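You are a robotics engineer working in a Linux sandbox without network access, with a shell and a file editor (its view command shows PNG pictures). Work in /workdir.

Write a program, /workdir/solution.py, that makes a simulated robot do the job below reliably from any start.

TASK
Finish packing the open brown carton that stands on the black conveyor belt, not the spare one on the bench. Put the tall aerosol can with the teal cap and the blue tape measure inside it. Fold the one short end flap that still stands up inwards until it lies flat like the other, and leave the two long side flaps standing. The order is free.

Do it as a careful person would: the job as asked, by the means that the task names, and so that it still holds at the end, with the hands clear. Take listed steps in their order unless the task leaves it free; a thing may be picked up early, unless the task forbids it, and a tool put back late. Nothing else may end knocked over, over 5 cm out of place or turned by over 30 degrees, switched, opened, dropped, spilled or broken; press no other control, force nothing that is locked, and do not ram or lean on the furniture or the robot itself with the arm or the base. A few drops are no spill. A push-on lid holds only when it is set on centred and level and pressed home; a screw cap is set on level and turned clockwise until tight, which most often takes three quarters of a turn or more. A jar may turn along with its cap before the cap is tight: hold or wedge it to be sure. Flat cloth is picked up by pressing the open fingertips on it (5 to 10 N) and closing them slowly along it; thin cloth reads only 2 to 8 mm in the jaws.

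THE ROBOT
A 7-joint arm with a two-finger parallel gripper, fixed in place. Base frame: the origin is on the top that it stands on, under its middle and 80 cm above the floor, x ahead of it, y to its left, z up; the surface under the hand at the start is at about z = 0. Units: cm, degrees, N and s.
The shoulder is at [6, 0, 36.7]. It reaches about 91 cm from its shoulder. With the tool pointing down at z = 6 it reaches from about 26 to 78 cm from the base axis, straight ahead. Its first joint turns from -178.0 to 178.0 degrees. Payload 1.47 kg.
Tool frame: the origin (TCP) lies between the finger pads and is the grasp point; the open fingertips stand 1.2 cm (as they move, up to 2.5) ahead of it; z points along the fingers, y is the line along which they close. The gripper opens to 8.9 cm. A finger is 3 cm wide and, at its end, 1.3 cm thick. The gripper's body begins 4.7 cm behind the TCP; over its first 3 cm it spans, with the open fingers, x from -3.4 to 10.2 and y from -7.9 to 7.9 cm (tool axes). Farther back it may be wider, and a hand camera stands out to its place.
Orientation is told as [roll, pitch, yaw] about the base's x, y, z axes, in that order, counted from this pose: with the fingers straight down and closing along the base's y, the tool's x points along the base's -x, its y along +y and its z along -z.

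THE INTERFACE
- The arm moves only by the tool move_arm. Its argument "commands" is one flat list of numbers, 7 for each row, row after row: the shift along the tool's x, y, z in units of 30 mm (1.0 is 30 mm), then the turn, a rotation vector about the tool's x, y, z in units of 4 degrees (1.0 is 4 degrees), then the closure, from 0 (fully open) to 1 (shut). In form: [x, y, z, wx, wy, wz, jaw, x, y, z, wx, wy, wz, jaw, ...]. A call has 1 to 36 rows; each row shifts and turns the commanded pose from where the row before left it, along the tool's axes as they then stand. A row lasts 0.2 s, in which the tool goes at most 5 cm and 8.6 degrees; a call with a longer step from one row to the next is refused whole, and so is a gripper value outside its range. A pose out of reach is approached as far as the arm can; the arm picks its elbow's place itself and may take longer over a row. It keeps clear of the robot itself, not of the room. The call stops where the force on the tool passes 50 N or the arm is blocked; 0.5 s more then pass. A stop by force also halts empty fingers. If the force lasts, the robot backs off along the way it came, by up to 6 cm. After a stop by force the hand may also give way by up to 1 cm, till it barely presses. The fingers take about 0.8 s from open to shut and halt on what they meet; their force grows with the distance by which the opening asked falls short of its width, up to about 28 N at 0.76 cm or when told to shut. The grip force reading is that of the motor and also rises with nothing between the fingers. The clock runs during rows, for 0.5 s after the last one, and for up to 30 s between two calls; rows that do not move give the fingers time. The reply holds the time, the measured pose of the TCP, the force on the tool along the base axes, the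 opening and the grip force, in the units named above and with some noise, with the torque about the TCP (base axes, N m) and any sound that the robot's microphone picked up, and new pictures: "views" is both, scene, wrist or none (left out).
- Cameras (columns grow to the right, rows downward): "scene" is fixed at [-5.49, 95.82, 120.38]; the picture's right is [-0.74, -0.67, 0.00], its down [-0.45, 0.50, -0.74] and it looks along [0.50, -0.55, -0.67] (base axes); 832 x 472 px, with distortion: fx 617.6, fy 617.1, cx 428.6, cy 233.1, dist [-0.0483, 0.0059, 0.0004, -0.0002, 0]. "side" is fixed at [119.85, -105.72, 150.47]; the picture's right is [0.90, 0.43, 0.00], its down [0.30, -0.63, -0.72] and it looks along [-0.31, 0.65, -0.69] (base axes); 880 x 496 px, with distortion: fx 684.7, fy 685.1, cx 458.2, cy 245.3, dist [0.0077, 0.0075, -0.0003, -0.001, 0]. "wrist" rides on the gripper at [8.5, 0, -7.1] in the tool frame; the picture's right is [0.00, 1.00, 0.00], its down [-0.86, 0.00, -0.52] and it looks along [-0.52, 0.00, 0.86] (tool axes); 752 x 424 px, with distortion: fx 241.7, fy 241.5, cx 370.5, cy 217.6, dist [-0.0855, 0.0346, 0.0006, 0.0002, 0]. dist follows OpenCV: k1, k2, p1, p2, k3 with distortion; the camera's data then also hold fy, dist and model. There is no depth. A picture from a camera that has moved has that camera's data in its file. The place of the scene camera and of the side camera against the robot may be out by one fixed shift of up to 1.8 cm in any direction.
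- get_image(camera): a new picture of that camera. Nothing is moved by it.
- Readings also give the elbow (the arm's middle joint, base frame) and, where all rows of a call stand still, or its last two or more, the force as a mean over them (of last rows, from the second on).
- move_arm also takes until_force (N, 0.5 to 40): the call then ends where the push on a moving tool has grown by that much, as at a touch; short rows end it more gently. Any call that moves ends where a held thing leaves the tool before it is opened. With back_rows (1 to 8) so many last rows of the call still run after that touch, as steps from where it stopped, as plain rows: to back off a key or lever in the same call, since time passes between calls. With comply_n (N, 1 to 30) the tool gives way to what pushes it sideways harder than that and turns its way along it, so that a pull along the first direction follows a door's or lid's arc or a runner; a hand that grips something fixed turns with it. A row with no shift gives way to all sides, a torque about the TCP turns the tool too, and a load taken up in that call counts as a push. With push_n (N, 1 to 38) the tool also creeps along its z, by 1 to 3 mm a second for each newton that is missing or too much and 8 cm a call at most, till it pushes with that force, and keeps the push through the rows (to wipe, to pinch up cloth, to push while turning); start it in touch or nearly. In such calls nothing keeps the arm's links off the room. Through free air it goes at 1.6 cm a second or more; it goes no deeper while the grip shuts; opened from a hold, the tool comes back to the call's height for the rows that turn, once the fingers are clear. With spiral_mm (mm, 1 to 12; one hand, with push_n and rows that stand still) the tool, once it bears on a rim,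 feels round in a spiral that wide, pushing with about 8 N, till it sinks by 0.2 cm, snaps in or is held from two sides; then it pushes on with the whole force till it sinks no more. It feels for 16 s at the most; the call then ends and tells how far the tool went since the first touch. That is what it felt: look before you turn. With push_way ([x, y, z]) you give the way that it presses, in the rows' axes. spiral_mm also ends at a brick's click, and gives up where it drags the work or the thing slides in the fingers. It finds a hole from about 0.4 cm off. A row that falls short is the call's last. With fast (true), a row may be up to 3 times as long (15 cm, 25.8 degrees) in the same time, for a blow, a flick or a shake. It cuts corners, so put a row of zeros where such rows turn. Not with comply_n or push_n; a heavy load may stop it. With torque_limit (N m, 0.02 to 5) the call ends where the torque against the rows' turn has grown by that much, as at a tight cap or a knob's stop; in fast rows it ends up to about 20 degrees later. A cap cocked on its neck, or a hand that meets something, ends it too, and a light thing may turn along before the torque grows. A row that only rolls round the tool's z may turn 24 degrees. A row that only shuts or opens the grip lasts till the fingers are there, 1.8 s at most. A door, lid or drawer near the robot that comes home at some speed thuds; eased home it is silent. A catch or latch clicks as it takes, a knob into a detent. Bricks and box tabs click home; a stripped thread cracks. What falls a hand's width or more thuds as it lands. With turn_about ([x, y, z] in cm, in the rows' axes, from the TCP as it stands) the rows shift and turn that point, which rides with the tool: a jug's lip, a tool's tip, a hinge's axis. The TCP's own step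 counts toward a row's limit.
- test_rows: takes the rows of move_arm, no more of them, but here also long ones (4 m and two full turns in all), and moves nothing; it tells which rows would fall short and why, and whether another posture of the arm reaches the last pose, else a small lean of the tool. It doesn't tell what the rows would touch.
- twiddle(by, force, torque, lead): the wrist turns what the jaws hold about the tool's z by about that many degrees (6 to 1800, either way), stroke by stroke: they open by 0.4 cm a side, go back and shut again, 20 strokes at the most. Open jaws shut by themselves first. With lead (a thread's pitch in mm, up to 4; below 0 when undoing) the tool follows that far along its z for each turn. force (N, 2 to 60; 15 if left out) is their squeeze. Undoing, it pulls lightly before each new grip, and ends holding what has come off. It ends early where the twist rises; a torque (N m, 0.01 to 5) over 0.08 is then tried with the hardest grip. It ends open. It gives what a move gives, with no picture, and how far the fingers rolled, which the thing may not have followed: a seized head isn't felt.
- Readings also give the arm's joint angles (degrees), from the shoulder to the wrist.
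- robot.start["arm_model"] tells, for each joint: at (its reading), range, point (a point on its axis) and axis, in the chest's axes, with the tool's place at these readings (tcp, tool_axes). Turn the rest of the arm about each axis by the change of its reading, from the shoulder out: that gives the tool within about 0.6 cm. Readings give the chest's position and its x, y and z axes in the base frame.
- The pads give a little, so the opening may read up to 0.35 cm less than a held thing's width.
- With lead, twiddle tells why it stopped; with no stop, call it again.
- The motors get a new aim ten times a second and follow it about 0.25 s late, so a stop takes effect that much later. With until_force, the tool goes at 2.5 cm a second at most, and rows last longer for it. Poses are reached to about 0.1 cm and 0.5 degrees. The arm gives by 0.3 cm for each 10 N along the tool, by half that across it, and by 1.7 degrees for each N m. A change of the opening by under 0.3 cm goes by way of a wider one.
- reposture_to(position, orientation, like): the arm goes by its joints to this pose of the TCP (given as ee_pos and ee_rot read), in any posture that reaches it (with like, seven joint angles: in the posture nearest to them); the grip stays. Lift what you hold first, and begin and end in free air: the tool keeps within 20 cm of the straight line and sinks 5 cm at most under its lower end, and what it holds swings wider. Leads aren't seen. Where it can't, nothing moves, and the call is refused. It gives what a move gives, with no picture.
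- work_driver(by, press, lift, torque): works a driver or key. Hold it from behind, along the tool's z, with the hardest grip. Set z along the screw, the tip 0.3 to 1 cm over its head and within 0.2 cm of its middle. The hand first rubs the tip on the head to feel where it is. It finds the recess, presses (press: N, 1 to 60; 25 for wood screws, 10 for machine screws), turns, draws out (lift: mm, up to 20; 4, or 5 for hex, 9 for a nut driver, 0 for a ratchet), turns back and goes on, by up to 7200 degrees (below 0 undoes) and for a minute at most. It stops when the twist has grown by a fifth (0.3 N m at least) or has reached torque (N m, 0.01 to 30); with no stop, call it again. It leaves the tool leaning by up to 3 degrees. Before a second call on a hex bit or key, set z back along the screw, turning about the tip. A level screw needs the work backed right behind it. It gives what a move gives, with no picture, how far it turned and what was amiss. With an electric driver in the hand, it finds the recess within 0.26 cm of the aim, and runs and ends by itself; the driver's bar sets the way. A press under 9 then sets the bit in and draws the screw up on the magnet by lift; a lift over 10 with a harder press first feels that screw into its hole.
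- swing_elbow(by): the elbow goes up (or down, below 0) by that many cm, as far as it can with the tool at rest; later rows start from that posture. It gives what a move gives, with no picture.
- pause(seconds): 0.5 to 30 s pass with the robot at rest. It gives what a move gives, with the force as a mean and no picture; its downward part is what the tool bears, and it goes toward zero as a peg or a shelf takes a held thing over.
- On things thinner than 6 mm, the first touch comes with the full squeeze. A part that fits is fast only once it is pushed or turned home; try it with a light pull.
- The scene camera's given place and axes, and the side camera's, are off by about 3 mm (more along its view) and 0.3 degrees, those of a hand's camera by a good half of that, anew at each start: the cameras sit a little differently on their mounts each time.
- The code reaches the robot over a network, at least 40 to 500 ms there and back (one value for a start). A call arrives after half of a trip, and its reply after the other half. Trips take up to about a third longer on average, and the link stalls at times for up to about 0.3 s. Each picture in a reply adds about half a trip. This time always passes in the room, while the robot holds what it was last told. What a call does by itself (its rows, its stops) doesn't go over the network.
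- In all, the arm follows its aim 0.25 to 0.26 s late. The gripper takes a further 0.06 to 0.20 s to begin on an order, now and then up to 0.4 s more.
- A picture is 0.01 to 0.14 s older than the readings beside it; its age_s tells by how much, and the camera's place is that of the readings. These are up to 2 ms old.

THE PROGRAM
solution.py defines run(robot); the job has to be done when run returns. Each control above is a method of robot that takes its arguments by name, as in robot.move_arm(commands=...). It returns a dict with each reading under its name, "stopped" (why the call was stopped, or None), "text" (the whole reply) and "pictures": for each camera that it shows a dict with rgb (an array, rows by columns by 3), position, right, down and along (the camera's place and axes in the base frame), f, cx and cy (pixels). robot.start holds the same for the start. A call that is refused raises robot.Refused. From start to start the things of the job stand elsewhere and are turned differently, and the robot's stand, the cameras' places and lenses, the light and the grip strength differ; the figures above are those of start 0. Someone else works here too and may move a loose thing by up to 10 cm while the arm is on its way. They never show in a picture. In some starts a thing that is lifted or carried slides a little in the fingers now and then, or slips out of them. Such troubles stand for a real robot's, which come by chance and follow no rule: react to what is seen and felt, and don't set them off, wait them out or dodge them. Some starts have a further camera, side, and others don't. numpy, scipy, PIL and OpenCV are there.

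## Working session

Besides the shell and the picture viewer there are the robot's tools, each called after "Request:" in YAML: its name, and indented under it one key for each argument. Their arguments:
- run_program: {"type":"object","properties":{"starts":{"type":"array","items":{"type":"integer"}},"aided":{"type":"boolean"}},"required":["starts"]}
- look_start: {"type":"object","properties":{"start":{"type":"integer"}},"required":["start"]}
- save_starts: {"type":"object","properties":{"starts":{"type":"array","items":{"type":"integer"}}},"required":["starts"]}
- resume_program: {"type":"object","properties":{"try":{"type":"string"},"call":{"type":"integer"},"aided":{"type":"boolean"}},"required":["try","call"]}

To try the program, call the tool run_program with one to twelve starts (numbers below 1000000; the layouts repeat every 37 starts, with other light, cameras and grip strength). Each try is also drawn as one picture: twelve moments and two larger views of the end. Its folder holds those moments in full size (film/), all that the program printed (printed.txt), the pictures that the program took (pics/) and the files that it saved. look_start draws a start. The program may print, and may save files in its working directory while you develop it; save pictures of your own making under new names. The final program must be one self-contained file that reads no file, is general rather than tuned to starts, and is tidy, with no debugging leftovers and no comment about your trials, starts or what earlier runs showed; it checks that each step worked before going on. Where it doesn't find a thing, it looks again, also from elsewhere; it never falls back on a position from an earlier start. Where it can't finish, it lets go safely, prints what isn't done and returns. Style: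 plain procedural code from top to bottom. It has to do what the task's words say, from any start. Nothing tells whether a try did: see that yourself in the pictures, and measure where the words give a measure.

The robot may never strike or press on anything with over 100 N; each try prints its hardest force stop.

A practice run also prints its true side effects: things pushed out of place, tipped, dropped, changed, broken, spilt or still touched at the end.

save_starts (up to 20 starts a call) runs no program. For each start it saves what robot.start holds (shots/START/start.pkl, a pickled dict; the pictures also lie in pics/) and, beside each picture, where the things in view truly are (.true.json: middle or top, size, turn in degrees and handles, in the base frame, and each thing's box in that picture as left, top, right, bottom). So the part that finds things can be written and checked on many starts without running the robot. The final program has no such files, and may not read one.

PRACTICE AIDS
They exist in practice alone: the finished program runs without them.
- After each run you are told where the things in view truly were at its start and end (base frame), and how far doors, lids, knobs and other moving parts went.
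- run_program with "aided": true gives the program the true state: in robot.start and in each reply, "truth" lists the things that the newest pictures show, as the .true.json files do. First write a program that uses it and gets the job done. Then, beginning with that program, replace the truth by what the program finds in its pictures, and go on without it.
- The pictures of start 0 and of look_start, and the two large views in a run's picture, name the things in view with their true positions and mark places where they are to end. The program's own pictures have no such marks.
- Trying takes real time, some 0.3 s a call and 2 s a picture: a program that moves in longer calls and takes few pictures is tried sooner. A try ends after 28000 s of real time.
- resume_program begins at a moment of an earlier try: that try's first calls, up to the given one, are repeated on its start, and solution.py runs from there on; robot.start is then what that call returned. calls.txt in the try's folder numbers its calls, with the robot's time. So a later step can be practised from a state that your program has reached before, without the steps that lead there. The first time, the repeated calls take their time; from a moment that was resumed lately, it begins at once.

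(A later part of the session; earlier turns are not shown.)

View /tmp/m1.png

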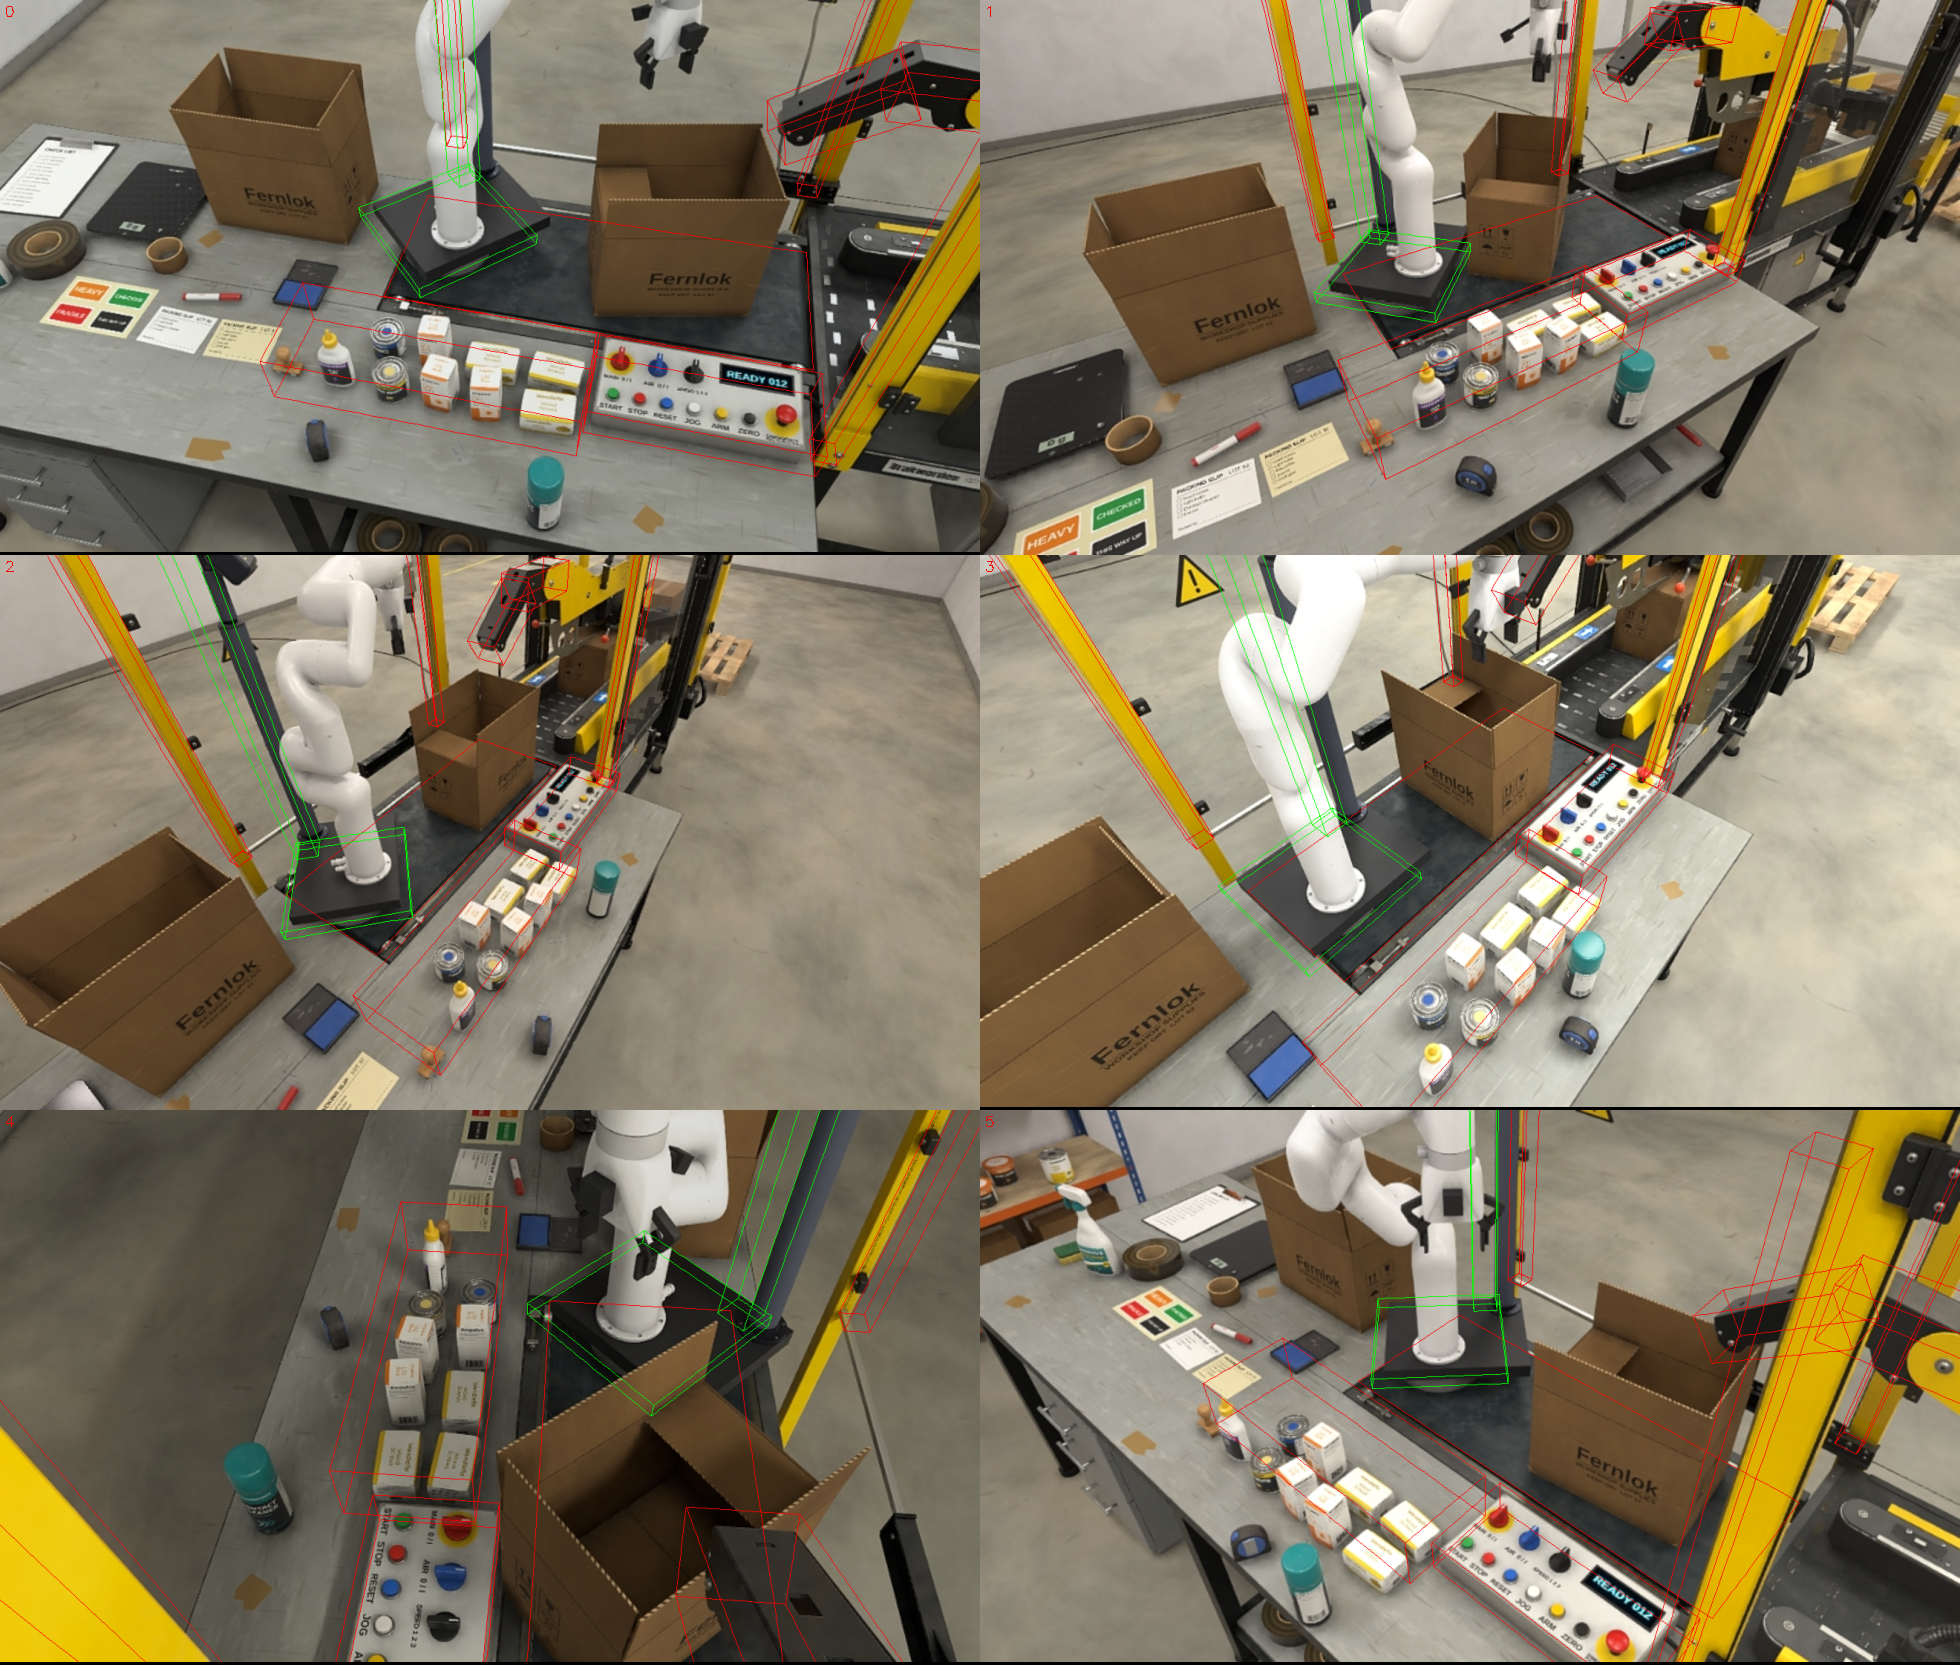

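```bash
cd /workdir; ls; ls dev src runs; cat src/p0_head.py; cat src/p1_geo.py
```

```text
dev
pics
runs
shots
solution.py
src
start0
dev:
__pycache__
body.py
cam.py
carve.py
carved.pkl
deep.py
ex.py
fitcaps.py
kin.py
lib.py
mont.py
over.py
room.py
tab.py
truth.py

runs:
003_start3
004_start3
005_start0
006_start5
007_start5
008_start30

src:
p0_head.py
p1_geo.py
"""Pack the carton on the conveyor: put in the tape measure and the can, fold the standing end flap.

Units are cm and degrees. A pose is a pair (position, rotation matrix) in the robot's base frame.
"""
import cv2
import numpy as np
from scipy.optimize import least_squares
from scipy.spatial.transform import Rotation

UP = np.array([0.0, 0.0, 1.0])
DOWNWARD = np.diag([-1.0, 1.0, -1.0])

# The arm: offset and twist before each joint, and the joints' ranges.
LINKS = [((6, 0, 36.7), 0), ((0, 0, 0), -90), ((0, -29.3, 0), 90), ((5.25, 0, 0), 90),
         ((7.75, -34.25, 0), 90), ((0, 0, 0), 90), ((7.6, 9.7, 0), -90)]
SHOULDER = np.array(LINKS[0][0], float)
JOINT_MIN = np.array([-160.0, -100, -160, 27, -160, -70, -165])
JOINT_MAX = np.array([160.0, 105, 160, 165, 160, 150, 165])

# Its shape, as capsules: link (7 is the tool frame), the two ends, radius.
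CAPSULES = [
    (1, (0, 0, 7.7), (0, -11, 7.5), 4.7), (1, (0, -11, 0), (0, -19, 0), 4.5),
    (2, (0, 0, -10), (1.6, 2, -1.4), 4.5), (2, (5, 2.4, 0), (5.2, -2.6, 0), 4.6),
    (3, (0, 0, 7), (6.4, -7.5, 7), 4.5), (3, (7.8, -8, 0), (7.8, -18, 0), 4.4),
    (4, (0, 0, -17.4), (0, 2, -14), 4.1), (4, (0, 2, -14), (0, 6.7, -5.5), 3.7),
    (4, (0, 6.7, -5.5), (0, 6, 0), 3.6), (4, (0, 1, -12), (0, 3, -3), 3.3),
    (5, (0, 0, -1), (0, 0, 2), 4.1), (5, (0, 0, 1), (7.6, -0.5, 0), 3.9),
    (5, (7.6, 0, 0), (7.6, 10, 0), 3.9), (5, (2.5, 2.3, 0.5), (6.6, 5, 0.5), 3.6),
    (7, (0, -2, -12.4), (0, -2.2, -7.8), 3.3), (7, (0, 2, -12.4), (0, 2.2, -7.8), 3.3),
    (7, (-1.8, -3.4, -6.2), (-1.8, 3.4, -6.2), 1.6), (7, (1.8, -3.4, -6.2), (1.8, 3.4, -6.2), 1.6),
    (7, (4.5, 0, -12), (7.5, 0, -9.5), 1.5), (7, (9.2, 0, -8.3), (9.2, 0, -8.3), 2.3),
    (7, (-4, 0, -8.3), (-4, 0, -10.5), 2.3)]

# The things of the job.
CARTON_HALF = np.array([17.8, 11.8])
CARTON_FLOOR, CARTON_RIM, FLAP = 0.8, 25.2, 11.4
CAN_RADIUS, CAN_HEIGHT, CAP_HEIGHT = 3.3, 17.6, 4.6
TAPE_SIZE = np.array([7.2, 3.2, 6.7])

# The packing station, in its own frame: x along the belt, z up from the belt's top.
BELT_X, BELT_Y = (-11.0, 89.0), (-18.5, 18.5)
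BENCH_Z = -0.6
PANEL = ((65, -34.5, 3.5), (23.5, 10, 4.5))
GOODS = ((8, -39, 6), (33, 10.5, 7))
SPARE_CARTON = ((-43, 6, 18), (19.5, 14, 19.5))
FIXTURES = [PANEL, SPARE_CARTON, ((40, 50, 60), (55, 9, 80)), ((120, 0, 60), (32.5, 60, 80))]
FOLDING_ARM = ((79, 0, 55), (12, 5, 4.5), -35)


# ---------------------------------------------------------------- geometry

def turn(axis, degrees):
    """Rotation matrices about the x (0), y (1) or z (2) axis, for one angle or an array of them."""
    angle = np.radians(degrees)
    i, j = (axis + 1) % 3, (axis + 2) % 3
    matrix = np.zeros(np.shape(angle) + (3, 3))
    matrix[..., axis, axis] = 1
    matrix[..., i, i] = matrix[..., j, j] = np.cos(angle)
    matrix[..., j, i] = np.sin(angle)
    matrix[..., i, j] = -np.sin(angle)
    return matrix


def apply(rotation, vector):
    return (rotation @ np.asarray(vector, float)[..., None])[..., 0]


def vec(x, y, z):
    return np.stack(np.broadcast_arrays(x, y, z), -1).astype(float)


def wrap(degrees):
    return (degrees + 180) % 360 - 180


def heading(vector):
    return np.degrees(np.arctan2(vector[..., 1], vector[..., 0]))


def bearing(point):
    return heading(point - SHOULDER)


def reach(point):
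    return np.linalg.norm((point - SHOULDER)[..., :2], axis=-1)


def hand(yaw, lean=0.0, toward=0.0):
    """Fingers down with the hand's camera on the side `yaw`, then leaned to point `toward` a heading."""
    return turn(2, toward) @ turn(1, -lean) @ turn(2, yaw - toward + 180) @ DOWNWARD


def to_world(frame, points):
    return frame[0] + np.asarray(points, float) @ frame[1].T


def to_local(frame, points):
    return (np.asarray(points, float) - frame[0]) @ frame[1]


def box(frame, middle, half, rotation=np.eye(3)):
    return to_world(frame, middle), frame[1] @ rotation, np.array(half, float)


def distance_to_boxes(points, boxes):
    nearest = np.full(points.shape[:-1], 99.0, np.float32)
    flat = points.reshape(-1, 3).astype(np.float32).T
    for middle, axes, half in boxes:
        beyond = np.abs(np.float32(axes.T) @ flat - np.float32(middle @ axes)[:, None]) - np.float32(half)[:, None]
        gap = np.sqrt((np.maximum(beyond, 0) ** 2).sum(0)) + np.minimum(beyond.max(0), 0)
        nearest = np.minimum(nearest, gap.reshape(nearest.shape))
    return nearest


def station_boxes(station):
    """The fixed surroundings, and the robot's own plate and mast."""
    base = (np.zeros(3), np.eye(3))
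    return [box(station, *part) for part in FIXTURES] + [
        box(station, FOLDING_ARM[0], FOLDING_ARM[1], turn(1, FOLDING_ARM[2])),
        box(station, (0, 0, BENCH_Z - 10), (200, 200, 10)),
        box(base, (0, 4, 5), (16, 19, 5)), box(base, (6, 0, 20), (5, 5, 20)), box(base, (-12, 18, 60), (4, 4, 60))]


def carton_boxes(carton, end_flap=True):
    """Walls and flaps. The carton's x axis points from the standing end flap to the folded one."""
    a, b = CARTON_HALF
    top = CARTON_RIM + FLAP + 0.6
    near = CARTON_RIM + FLAP * end_flap
    return [box(carton, (0, b + 0.1, top / 2), (a, 0.35, top / 2)), box(carton, (0, -b - 0.1, top / 2), (a, 0.35, top / 2)),
            box(carton, (-a + 0.2, 0, near / 2), (0.4, b, near / 2)),
            box(carton, (a, 0, CARTON_RIM / 2), (0.2, b, CARTON_RIM / 2)),
            box(carton, (a - FLAP / 2, 0, CARTON_RIM), (FLAP / 2, b, 0.3))]


# ---------------------------------------------------------------- arm model and planning

def link_frames(joints):
    """Origins and axes of the seven links and the tool, for an array of postures."""
    angles = np.array(joints, float)
    angles[..., 3] = 180 - angles[..., 3]
    axes = np.broadcast_to(np.eye(3), angles.shape[:-1] + (3, 3))
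    origin, origins, frames = 0, [], []
    for i, (offset, twist) in enumerate(LINKS):
        origin = origin + axes @ np.array(offset, float)
        axes = axes @ turn(0, twist) @ turn(2, angles[..., i])
        origins.append(origin)
        frames.append(axes)
    return np.stack(origins + [origin + 15 * axes[..., 2]], -2), np.stack(frames + [axes], -3)


def tool_pose(joints):
    origins, frames = link_frames(joints)
    return origins[..., 7, :], frames[..., 7, :, :]


def solve_arm(joints, position, rotation, steps):
    """Least joint motion to the poses, which is how the arm itself follows rows. Also gives the miss."""
    for _ in range(steps):
        origins, frames = link_frames(joints)
        twist = Rotation.from_matrix(rotation @ frames[:, 7].swapaxes(1, 2)).as_rotvec()
        miss = np.concatenate([position - origins[:, 7], 30 * twist], 1)
        axes = frames[:, :7, :, 2] * np.array([1, 1, 1, -1, 1, 1, 1])[:, None]
        jacobian = np.concatenate([np.cross(axes, origins[:, 7:] - origins[:, :7]), 30 * axes], 2)
        change = np.degrees(jacobian @ np.linalg.solve(jacobian.swapaxes(1, 2) @ jacobian + np.eye(6), miss[..., None]))[..., 0]
        joints = joints + change * np.minimum(1, 25 / (np.abs(change).max(1, keepdims=True) + 1e-9))
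    return joints, np.linalg.norm(miss, axis=1)


def body_spheres(opening, load=(), fingers=True):
    """Rows of link, centre and radius that cover the arm, the fingers at this opening, and a load."""
    capsules = CAPSULES + list(load)
    ahead = np.sqrt(5.5 ** 2 - (opening / 2 - 0.9) ** 2) - 4.2
    for side in (-1, 1):
        knuckle = (0, side * (opening / 2 + 2.2), ahead - 4.9)
        capsules.append((7, (0, side * 3.5, -9), knuckle, 1.6))
        for x in (-0.7, 0.7) if fingers else ():
            pad = side * (opening / 2 + 0.65)
            capsules.append((7, (x, pad + side * 0.7, ahead - 3), (x, pad, ahead + 0.4), 0.85))
    return np.array([(link, *centre, radius) for link, a, b, radius in capsules for centre in
                     np.linspace(a, b, 1 + int(np.ceil(np.linalg.norm(np.subtract(a, b)) / max(0.75 * radius, 1.2))))])


def sphere_centres(joints, body):
    origins, frames = link_frames(joints)
    centres = np.empty(origins.shape[:-2] + (len(body), 3))
    for link in np.unique(body[:, 0]).astype(int):
        own = body[:, 0] == link
        centres[..., own, :] = origins[..., link, None, :] + body[own, 1:4] @ frames[..., link, :, :].swapaxes(-1, -2)
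    return centres


def clearance(joints, body, boxes):
    """Least gap between the hand or forearm and the boxes, for each posture."""
    outer = body[body[:, 0] >= 2]
    return (distance_to_boxes(sphere_centres(joints, outer), boxes) - outer[:, 4]).min(-1)


def follow(positions, rotations, swivel):
    """Postures along paths of tool poses, begun with the elbow swivelled so far, and how badly each path fits."""
    azimuth, zero = bearing(positions[:, 0]), np.zeros(len(positions))
    pointing = apply(turn(2, -azimuth), rotations[:, 0, :, 2])
    pitch = np.degrees(np.arctan2(pointing[:, 0], -pointing[:, 2]))
    joints = np.stack([azimuth + swivel, zero + 25, -1.1 * swivel, zero + 75, zero, 80 - pitch, zero], 1)
    local = tool_pose(joints)[1].swapaxes(1, 2) @ rotations[:, 0]
    joints[:, 6] = heading(local[:, :, 0])
    postures, misfit = [], 0
    for k in range(positions.shape[1]):
        joints, miss = solve_arm(joints, positions[:, k], rotations[:, k], 4 if k else 12)
        postures.append(joints)
        misfit = np.maximum(misfit, miss - 0.15 + 0.2 * np.maximum(JOINT_MIN - joints, joints - JOINT_MAX).clip(0).max(1))
    return np.stack(postures, 1), misfit


def plan(path_of, rate, low, high, rounds=9, first=900, brood=160):
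    """Search the choices between `low` and `high` for the best path of the tool.

    path_of(*choices) gives the tool's poses; rate(postures, *choices) gives a cost and a shortfall (above 0 is unfit).
    """
    random = np.random.default_rng(0)
    low, high = np.append(low, -65.0), np.append(high, 65.0)
    trials, kept = random.uniform(low, high, (first, len(low))), []
    for k in range(rounds):
        choices = list(trials[:, :-1].T[..., None])
        positions, rotations = path_of(*choices)
        rotations = np.broadcast_to(rotations, positions.shape + (3,))
        postures, misfit = follow(positions, rotations, trials[:, -1])
        cost, shortfall = rate(postures, *trials[:, :-1].T)
        shortfall = np.maximum(shortfall, 0) + misfit
        total = cost + 20 * shortfall + 2 * (shortfall > 0) + 0.004 * np.abs(trials[:, -1])
        kept += [dict(total=total[i], fits=shortfall[i] <= 0, choices=trials[i], joints=postures[i],
                      path=list(zip(positions[i], rotations[i]))) for i in np.argsort(total)[:24]]
        kept = sorted(kept, key=lambda option: option["total"])[:max(24 - 3 * k, 5)]
        parents = np.array([option["choices"] for option in kept])[random.integers(len(kept), size=brood)]
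        spread = (high - low) * 0.12 * 0.75 ** k * (random.random(parents.shape) < 0.7)
        trials = np.clip(parents + random.normal(size=parents.shape) * spread, low, high)
    return next((option for option in kept if option["fits"]), None)
```

```bash
cd /workdir; cat dev/truth.py dev/cam.py dev/mont.py dev/lib.py dev/ex.py dev/deep.py
```

```text
import json,glob,pickle,os,sys,numpy as np
def starts(): return sorted(int(x) for x in os.listdir('/workdir/shots') if os.path.exists(f'/workdir/shots/{x}/start.pkl'))
def load(s):
    st=pickle.load(open(f'/workdir/shots/{s}/start.pkl','rb'))
    T={}
    for f in glob.glob(f'/workdir/shots/{s}/pics/*.true.json'):
        for t in json.load(open(f))['things']:
            T[t['name']]=t
    return st,T
def carton(T):
    f=T['trailing flap of the open carton']
    ax=np.array(f['axis']); ax/=np.linalg.norm(ax)
    u=np.array([ax[1],-ax[0],0])
    c=np.array(f['pivot'])+17.8*u
    return c,np.degrees(np.arctan2(u[1],u[0]))
if __name__=='__main__':
  for s in starts():
    st,T=load(s)
    c,y=carton(T)
    can=T['contact cleaner can']['centre']; tp=T['tape measure']
    pv=T['trailing flap of the open carton']['pivot']
    print(f"{s:3d} ncam{len(st['pictures'])} carton {c.round(1)} yaw {y:5.0f} r {np.hypot(*c[:2]):.0f} pivr {np.hypot(*pv[:2]):.0f}| can {can} r {np.hypot(*can[:2]):.0f} | tape {tp['centre']} {tp['yaw']} t{tp['tilt']} r {np.hypot(*tp['centre'][:2]):.0f} |", [k[:22] for k in T if 'flap' not in k and k not in('contact cleaner can','tape measure','open carton','arm tip roller','lid')], st['chest position'][2])
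import numpy as np,cv2
def proj(c,P):
    P=np.atleast_2d(np.asarray(P,float))-np.asarray(c['position'])
    z=P@np.asarray(c['along']); x=P@np.asarray(c['right'])/z; y=P@np.asarray(c['down'])/z
    k1,k2,p1,p2,k3=c['dist']; r=x*x+y*y; g=1+k1*r+k2*r*r+k3*r**3
    return np.c_[c['f']*(x*g+2*p1*x*y+p2*(r+2*x*x))+c['cx'],c['fy']*(y*g+p1*(r+2*y*y)+2*p2*x*y)+c['cy']]
def ray(c,uv):
    K=np.array([[c['f'],0,c['cx']],[0,c['fy'],c['cy']],[0,0,1]])
    n=cv2.undistortPointsIter(np.asarray(uv,float).reshape(-1,1,2),K,np.asarray(c['dist'],float),None,None,(3,50,1e-8)).reshape(-1,2)
    d=n[:,:1]*np.asarray(c['right'])+n[:,1:]*np.asarray(c['down'])+np.asarray(c['along'])
    return d/np.linalg.norm(d,axis=1)[:,None]
def onz(c,uv,z):
    d=ray(c,uv); p=np.asarray(c['position']); return p+d*((z-p[2])/d[:,2])[:,None]
import sys,cv2,numpy as np
def mont(files,out,cols,w,labels=None):
    ims=[]
    for i,f in enumerate(files):
        im=cv2.imread(f) if isinstance(f,str) else f
        h=int(w*im.shape[0]/im.shape[1]); im=cv2.resize(im,(w,h),interpolation=cv2.INTER_AREA if w<im.shape[1] else cv2.INTER_CUBIC)
        cv2.putText(im,str(labels[i]) if labels else (f if isinstance(f,str) else str(i)),(4,16),0,0.5,(0,0,255),1)
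        ims.append(im)
    H=max(i.shape[0] for i in ims)
    ims=[np.pad(i,((0,H-i.shape[0]),(0,0),(0,0))) for i in ims]
    while len(ims)%cols: ims.append(ims[0]*0)
    cv2.imwrite(out,np.vstack([np.hstack(ims[i:i+cols]) for i in range(0,len(ims),cols)]))
if __name__=='__main__':
    mont(sys.argv[4:],sys.argv[1],int(sys.argv[2]),int(sys.argv[3]))
import sys; sys.path.insert(0,'/workdir/dev')
import glob
for _f in sorted(glob.glob('/workdir/src/p*.py')): exec(compile(open(_f).read(),_f,'exec'))
import truth as TR, time, pickle, json
np.set_printoptions(precision=1,suppress=True,linewidth=200)
def true_station(s,T):
    l=s%37
    if l in(0,2,18,20,23,30): return np.array([45,46,.6]),turn(2,0)
    if l in(10,11): return np.array([64.3,0.7,.6]),turn(2,-45)
    if l==34: return np.zeros(3),turn(2,90)
    if l in(3,15,32): return turn(2,45)@[-5.1,0,0],turn(2,45)
    return np.zeros(3),turn(2,45)
def true_carton(T):
    c,y=TR.carton(T); return c-[0,0,25.2],turn(2,y)
import sys; sys.path.insert(0,'/workdir/dev')
from kin import *
import pickle,time
np.set_printoptions(precision=1,suppress=True,linewidth=200)
S={}
LOG=[]
def begin(robot): S['robot']=robot; S['r']=robot.start; S['jaw']=0. if robot.start['width']>8.5 else 1.; LOG.append(('start',robot.start))
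def meas(): r=S['r']; return np.array(r['ee_pos']),rot_of(r['ee_rot'])
def pose(): return S.get('cmd') or meas()
def keep(tag,r,show=True):
    if 'ee_pos' in r: S['r']=r
    LOG.append((tag,r))
    if show and 'ee_pos' in r: print(tag,'t',r['clock'],r['ee_pos'],r['ee_rot'],'F',r['wrist_force'],'w',r['width'],'q',r['joint angles'],r['stopped'] or '')
    return r
def rows(poses,jaw,step=3.,turn=6.):
    p,R=pose(); out=[]
    for p1,R1 in poses:
        rv=Rot.from_matrix(R.T@R1).as_rotvec(); n=max(1,int(np.ceil(max(np.linalg.norm(p1-p)/step,np.degrees(np.linalg.norm(rv))/turn))))
        d=(p1-p)/n
        for i in range(n):
            out.append([*(R.T@d/3),*(np.degrees(rv)/n/4),jaw]); R=R@Rot.from_rotvec(rv/n).as_matrix()
        p=np.array(p1,float)
    return out
def go(p,R=None,jaw=None,step=3.,turn=6.,tag='go',views=None,show=True,**k):
    if jaw is not None: S['jaw']=jaw
    if R is None: R=pose()[1]
    return path([(np.array(p,float),R)],step,turn,tag,views,show,**k)
def path(poses,step=3.,turn=6.,tag='path',views=None,show=True,**k):
    rr=rows(poses,S['jaw'],step,turn)
    for i in range(0,len(rr),36):
        kk=dict(k)
        if views and i+36>=len(rr): kk['views']=views
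        r=keep(tag,S['robot'].move_arm(commands=[float(x) for x in np.ravel(rr[i:i+36])],**kk),show)
        if r['stopped']: break
    S['cmd']=None if r['stopped'] else poses[-1]
    return r
def grip(j,tag='grip',**k):
    S['jaw']=j; return keep(tag,S['robot'].move_arm(commands=[0,0,0,0,0,0,j]*2,**k))
def joints(q,tag='joints',show=True):
    Rs,ps=fk(q); S['cmd']=None
    return keep(tag,S['robot'].reposture_to(position=ps[0,7].tolist(),orientation=rpy_of(Rs[0,7]).tolist(),like=[float(x) for x in np.ravel(q)]),show)
def snap(c,tag='snap'):
    r=S['robot'].get_image(camera=c); LOG.append((tag,dict(r,state={k:v for k,v in S['r'].items() if k!='pictures'}))); return r
def truth(r=None):
    t=(r or S['r']).get('truth'); return {x['name']:x for x in (t if isinstance(t,list) else [])}
def dump(): pickle.dump(LOG,open('log.pkl','wb'))

def qfor(p,R,j3=0):
    az=np.degrees(np.arctan2(p[1],p[0]-6)); sd=[[az,0,j3,90,0,90,a] for a in(-150,-90,0,90,150)]
    q,e=ik(np.array(p,float),R,sd); c=e+0.01*np.abs(q[:,[2,4]]).sum(1)+0.002*np.abs(q[:,6]); return q[np.argmin(c)]
def tt(cam='scene'):
    T=truth(snap(cam)); 
    for k,t in T.items():
        if any(w in k for w in('can','tape','trail','lid','open carton')) and not ('flap' in k and 'trail' not in k): print('   ',k[:10],t.get('centre') or t.get('top'),t.get('yaw'),t.get('tilt'),t.get('now'))
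    return T
def carton(T):
    f=T['trailing flap of the open carton']; ax=np.array(f['axis']); ax/=np.linalg.norm(ax); u=np.array([ax[1],-ax[0],0])
    return np.array(f['pivot'])+17.8*u,u
from lib import *
def tape_plan(station,carton,**k):
    boxes=station_boxes(station)+carton_boxes(carton)
    body=body_spheres(4.6,[(7,(-1.5,0,3.4),(1.5,0,3.4),2.0),(7,(-1.5,0,1),(1.5,0,1),2.0)])
    steps=np.linspace(0,1,8)**1.3
    def path_of(x,y,drop,spin,lean,toward):
        p=to_world(carton,vec(x,y,CARTON_FLOOR+5.4+drop)); az=bearing(p)
        return p+vec(0,0,steps*(42-drop)),hand(az+spin,lean,az+toward)
    def rate(q,x,y,drop,spin,lean,toward):
        gap=clearance(q,body,boxes).min(1); return drop+.02*np.abs(lean)-np.minimum(gap,2),1.0-gap
    return plan(path_of,rate,[-15,-9,0,-165,-30,-90],[5,9,30,165,40,90],**k)
def can_plan(station,carton,**k):
    boxes=station_boxes(station)+carton_boxes(carton)
    body=body_spheres(8,[(7,(0,0,0),(0,0,10.5),3.4)])
    steps=np.linspace(0,1,8)**1.3
    def path_of(x,y,drop,spin):
        p=to_world(carton,vec(x,y,CARTON_FLOOR+13.6+drop)); az=bearing(p)
        return p+vec(0,0,steps*(39.5-drop)),hand(az+spin)
    def rate(q,x,y,drop,spin):
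        gap=clearance(q,body,boxes).min(1); return drop-np.minimum(gap,2),1.0-gap
    return plan(path_of,rate,[-15,-9,0,-165],[5,9,25,165],**k)
if __name__=='__main__':
  for s in TR.starts()[:36]:
    st,T=TR.load(s); S=true_station(s,T); C=true_carton(T); t=time.time()
    a=tape_plan(S,C); b=can_plan(S,C)
    print(s,to_local(S,C[0])[:2],round(wrap(heading(C[1][:,0])-heading(S[1][:,0]))),'reach %.0f'%reach(C[0]),'rel %.0f'%wrap(heading(C[1][:,0])-bearing(C[0])),'tape',a and a['choices'],'can',b and b['choices'],'%.1f'%(time.time()-t),flush=True)
```

View /workdir/start0/pics/000_scene.png

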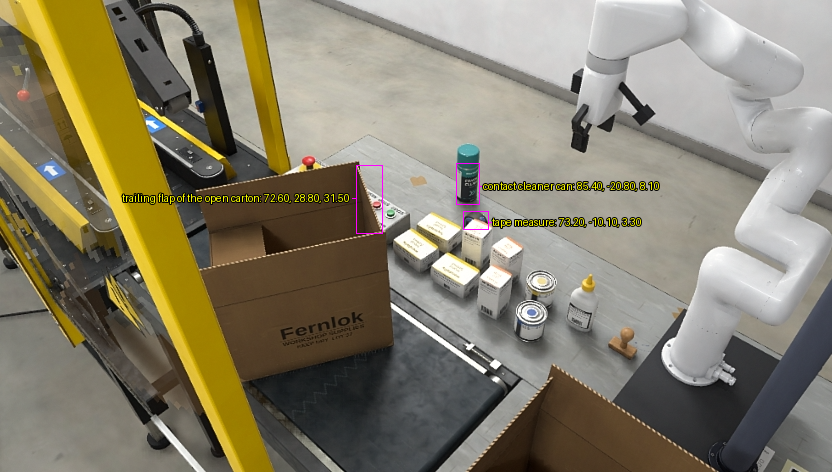

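View /workdir/start0/pics/000_side.png

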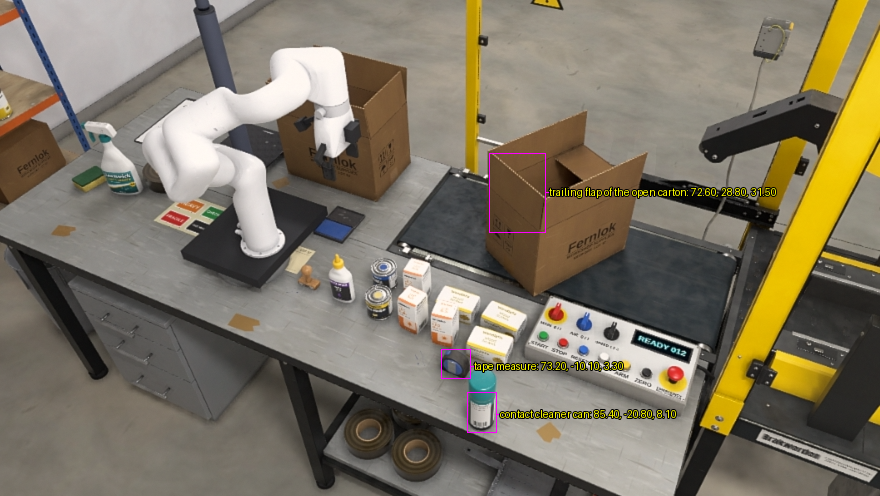

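View /workdir/start0/pics/000_wrist.png

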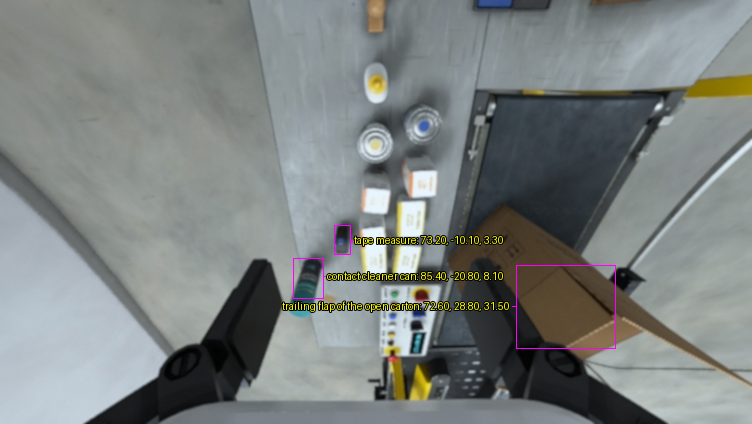

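```bash
cd /workdir; python dev/truth.py; cat shots/3/pics/*scene*.true.json | head -80
```

```text
  0 ncam3 carton [81.6 43.8 25.8] yaw    59 r 93 pivr 78| can [85.4, -20.8, 8.1] r 88 | tape [73.2, -10.1, 3.3] 178.0 t1 r 74 | [] 36.69
  1 ncam3 carton [34.  30.  25.2] yaw    13 r 45 pivr 31| can [48.6, -45.8, 7.5] r 67 | tape [40.1, -52.8, 2.7] -99.0 t1 r 66 | [] 36.7
  2 ncam3 carton [73.2 41.5 25.8] yaw   146 r 84 pivr 94| can [78.3, -20.4, 8.1] r 81 | tape [41.5, -10.7, 3.3] 154.0 t1 r 43 | [] 36.69
  3 ncam3 carton [38.4 30.1 25.2] yaw    22 r 49 pivr 32| can [65.4, -20.9, 7.5] r 69 | tape [46.9, -41.2, 2.7] -60.0 t1 r 62 | [] 36.71
  4 ncam3 carton [38.3 38.8 25.2] yaw  -123 r 55 pivr 72| can [72.4, -20.1, 7.5] r 75 | tape [35.7, -50.0, 2.7] 161.0 t1 r 61 | ['folding arm'] 36.71
  5 ncam3 carton [36.2 35.9 25.2] yaw    78 r 51 pivr 37| can [60.0, -23.1, 7.5] r 64 | tape [50.1, -38.0, 2.7] 170.0 t1 r 63 | [] 36.7
  6 ncam3 carton [34.3 30.4 25.2] yaw   171 r 46 pivr 59| can [59.9, -24.8, 7.5] r 65 | tape [45.5, -42.6, 2.7] -59.0 t1 r 62 | [] 36.71
  7 ncam3 carton [36.7 40.1 25.2] yaw    80 r 54 pivr 41| can [53.6, -31.4, 7.5] r 62 | tape [37.5, -42.3, 2.7] 94.0 t1 r 57 | [] 36.7
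  8 ncam3 carton [38.1 35.  25.2] yaw   175 r 52 pivr 65| can [75.0, -12.7, 7.5] r 76 | tape [45.5, -40.2, 2.7] -105.0 t1 r 61 | [] 36.71
  9 ncam3 carton [27.7 30.1 25.2] yaw   -90 r 41 pivr 55| can [61.3, -28.9, 7.5] r 68 | tape [35.2, -51.1, 2.7] -7.0 t1 r 62 | [] 36.71
 10 ncam3 carton [ 83.5 -22.5  25.8] yaw   -31 r 86 pivr 70| can [39.2, -62.2, 8.1] r 74 | tape [32.6, -43.6, 3.3] 6.0 t1 r 54 | [] 36.7
 11 ncam3 carton [88.7 -8.3 25.8] yaw    18 r 89 pivr 73| can [53.8, -69.3, 8.1] r 88 | tape [34.2, -43.1, 3.3] 54.0 t1 r 55 | [] 36.69
 12 ncam3 carton [38.9 44.8 25.2] yaw  -119 r 59 pivr 77| can [50.6, -44.1, 7.5] r 67 | tape [37.9, -54.0, 2.7] 40.0 t1 r 66 | [] 36.7
 13 ncam3 carton [30.1 42.9 25.2] yaw  -131 r 52 pivr 70| can [59.4, -34.0, 7.5] r 68 | tape [47.6, -42.4, 2.7] 79.0 t1 r 64 | ['main switch'] 36.7
 14 ncam3 carton [40.8 37.9 25.2] yaw   -41 r 56 pivr 57| can [57.1, -33.3, 7.5] r 66 | tape [45.4, -43.9, 2.7] -150.0 t1 r 63 | [] 36.71
 15 ncam3 carton [28.2 25.9 25.2] yaw   -52 r 38 pivr 44| can [64.6, -28.2, 7.5] r 70 | tape [29.8, -52.5, 2.7] -129.0 t1 r 60 | ['folding arm'] 36.69
 16 ncam3 carton [46.1 40.6 25.2] yaw    68 r 61 pivr 46| can [68.9, -16.6, 7.5] r 71 | tape [33.6, -44.3, 2.7] -2.0 t1 r 56 | [] 36.7
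 17 ncam3 carton [38.8 34.8 25.2] yaw   179 r 52 pivr 66| can [65.5, -24.3, 7.5] r 70 | tape [47.7, -47.1, 2.7] -34.0 t0 r 67 | [] 36.7
 18 ncam3 carton [73.8 41.7 25.8] yaw   -18 r 85 pivr 74| can [79.6, -11.5, 8.1] r 80 | tape [57.2, -10.2, 3.3] -85.0 t1 r 58 | [] 36.71
 19 ncam3 carton [43.3 44.4 25.2] yaw     1 r 62 pivr 51| can [47.9, -31.5, 7.5] r 57 | tape [30.9, -52.2, 2.7] -46.0 t1 r 61 | [] 36.71
 20 ncam3 carton [70.3 57.6 25.8] yaw    45 r 91 pivr 73| can [88.9, -11.7, 8.1] r 90 | tape [53.4, -9.6, 3.3] -137.0 t1 r 54 | [] 36.7
 22 ncam3 carton [30.7 38.4 25.2] yaw    33 r 49 pivr 33| can [58.3, -34.2, 7.5] r 68 | tape [43.2, -44.0, 2.7] -154.0 t1 r 62 | [] 36.71
 23 ncam3 carton [75.7 44.9 25.8] yaw   -38 r 88 pivr 83| can [81.1, -20.2, 8.1] r 84 | tape [61.1, -14.6, 3.3] -51.0 t1 r 63 | [] 36.69
 24 ncam3 carton [29.4 39.8 25.2] yaw    39 r 49 pivr 33| can [68.8, -20.2, 7.5] r 72 | tape [51.9, -41.6, 2.7] -151.0 t1 r 67 | [] 36.68
 25 ncam3 carton [42.5 47.  25.2] yaw   -60 r 63 pivr 71| can [62.9, -28.4, 7.5] r 69 | tape [34.8, -50.4, 2.7] -114.0 t1 r 61 | [] 36.71
 26 ncam3 carton [37.1 43.4 25.2] yaw    45 r 57 pivr 39| can [71.4, -16.1, 7.5] r 73 | tape [34.4, -55.2, 2.7] -87.0 t1 r 65 | [] 36.68
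 27 ncam3 carton [33.8 39.7 25.2] yaw   -45 r 52 pivr 57| can [69.1, -23.0, 7.5] r 73 | tape [39.7, -42.3, 2.7] -162.0 t1 r 58 | [] 36.69
 28 ncam3 carton [39.4 40.8 25.2] yaw  -129 r 57 pivr 74| can [70.1, -24.2, 7.5] r 74 | tape [55.5, -38.2, 2.7] -70.0 t1 r 67 | [] 36.7
 29 ncam3 carton [34.2 29.6 25.2] yaw    54 r 45 pivr 28| can [64.1, -24.9, 7.5] r 69 | tape [47.8, -31.2, 2.7] 150.0 t1 r 57 | [] 36.68
 30 ncam3 carton [86.9 38.2 25.8] yaw   -16 r 95 pivr 82| can [85.5, -16.3, 8.1] r 87 | tape [54.4, -13.7, 3.3] -164.0 t1 r 56 | [] 36.72
 31 ncam3 carton [32.2 37.5 25.2] yaw   -51 r 49 pivr 55| can [61.0, -25.5, 7.5] r 66 | tape [40.0, -53.3, 2.7] -62.0 t1 r 67 | [] 36.72
 32 ncam3 carton [30.4 27.9 25.2] yaw   -27 r 41 pivr 39| can [63.8, -16.6, 7.5] r 66 | tape [49.0, -37.3, 2.7] -128.0 t1 r 62 | ['main switch'] 36.7
 33 ncam3 carton [44.4 39.  25.2] yaw  -135 r 59 pivr 77| can [66.8, -19.9, 7.5] r 70 | tape [41.5, -50.9, 2.7] 68.0 t1 r 66 | [] 36.69
 34 ncam3 carton [ 0.5 51.9 25.2] yaw   179 r 52 pivr 55| can [57.8, 20.8, 7.5] r 61 | tape [64.3, 11.2, 2.7] 10.0 t1 r 65 | [] 36.71
 35 ncam3 carton [40.  38.5 25.2] yaw    45 r 55 pivr 38| can [73.1, -15.0, 7.5] r 75 | tape [44.7, -42.3, 2.7] -126.0 t1 r 62 | [] 36.69
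 36 ncam3 carton [32.6 25.7 25.2] yaw  -113 r 41 pivr 58| can [67.8, -21.7, 7.5] r 71 | tape [34.4, -49.2, 2.7] 2.0 t1 r 60 | [] 36.71
 37 ncam3 carton [81.6 43.8 25.8] yaw    59 r 93 pivr 78| can [85.4, -20.8, 8.1] r 88 | tape [73.2, -10.1, 3.3] 178.0 t1 r 74 | [] 36.69
 38 ncam3 carton [34.  30.  25.2] yaw    13 r 45 pivr 31| can [48.6, -45.8, 7.5] r 67 | tape [40.1, -52.8, 2.7] -99.0 t1 r 66 | ['light bulb box'] 36.7
 39 ncam3 carton [73.2 41.5 25.8] yaw   146 r 84 pivr 94| can [78.3, -20.4, 8.1] r 81 | tape [41.5, -10.7, 3.3] 154.0 t1 r 43 | [] 36.68
{"time_s": 0.0, "things": [{"name": "contact cleaner can", "centre": [65.4, -20.9, 7.5], "size": [6.6, 6.6, 16.2], "yaw": 158.0, "tilt": 0, "foot_top_z": [-0.6, 15.6], "box": [232, 398, 282, 471]}, {"name": "open carton", "top": [38.4, 30.2, 0.8], "size": [33.6, 21.6], "yaw": 22.0}, {"name": "tape measure", "centre": [46.9, -41.2, 2.7], "size": [7.2, 3.2, 6.7], "yaw": -60.0, "tilt": 1, "foot_top_z": [-0.6, 6.1], "box": [214, 327, 254, 363]}, {"name": "trailing flap of the open carton", "centre": [22.2, 23.6, 30.9], "handles": [[22.4, 23.7, 35.5]], "moves": "turns", "axis": [-0.37, 0.93, 0.0], "pivot": [21.9, 23.5, 25.2], "now": 3.0, "shut_open": [90.0, 0.0], "box": [534, 202, 662, 259]}, {"name": "front flap of the open carton", "centre": [42.9, 19.0, 31.4], "handles": [[43.0, 18.9, 35.9]], "moves": "turns", "axis": [-0.93, -0.37, 0.0], "pivot": [42.8, 19.2, 25.6], "now": -2.0, "shut_open": [90.0, 0.0], "box": [525, 198, 566, 399]}, {"name": "arm tip roller", "centre": [46.7, 46.7, 49.5], "moves": "turns", "axis": [0.71, -0.71, 0.0], "pivot": [46.7, 46.7, 49.5], "now": -0.0, "shut_open": [0.0, 360.0]}, {"name": "back flap of the open carton", "centre": [33.9, 41.4, 31.4], "handles": [[33.8, 41.7, 35.9]], "moves": "turns",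 "axis": [0.93, 0.37, 0.0], "pivot": [34.0, 41.2, 25.6], "now": -3.0, "shut_open": [90.0, 0.0]}, {"name": "leading flap of the open carton", "centre": [49.6, 34.7, 25.2], "handles": [[45.3, 33.0, 25.2]], "moves": "turns", "axis": [0.37, -0.93, 0.0], "pivot": [54.9, 36.9, 25.2], "now": 89.9, "shut_open": [90.0, 0.0], "box": [560, 343, 632, 403]}]}
```

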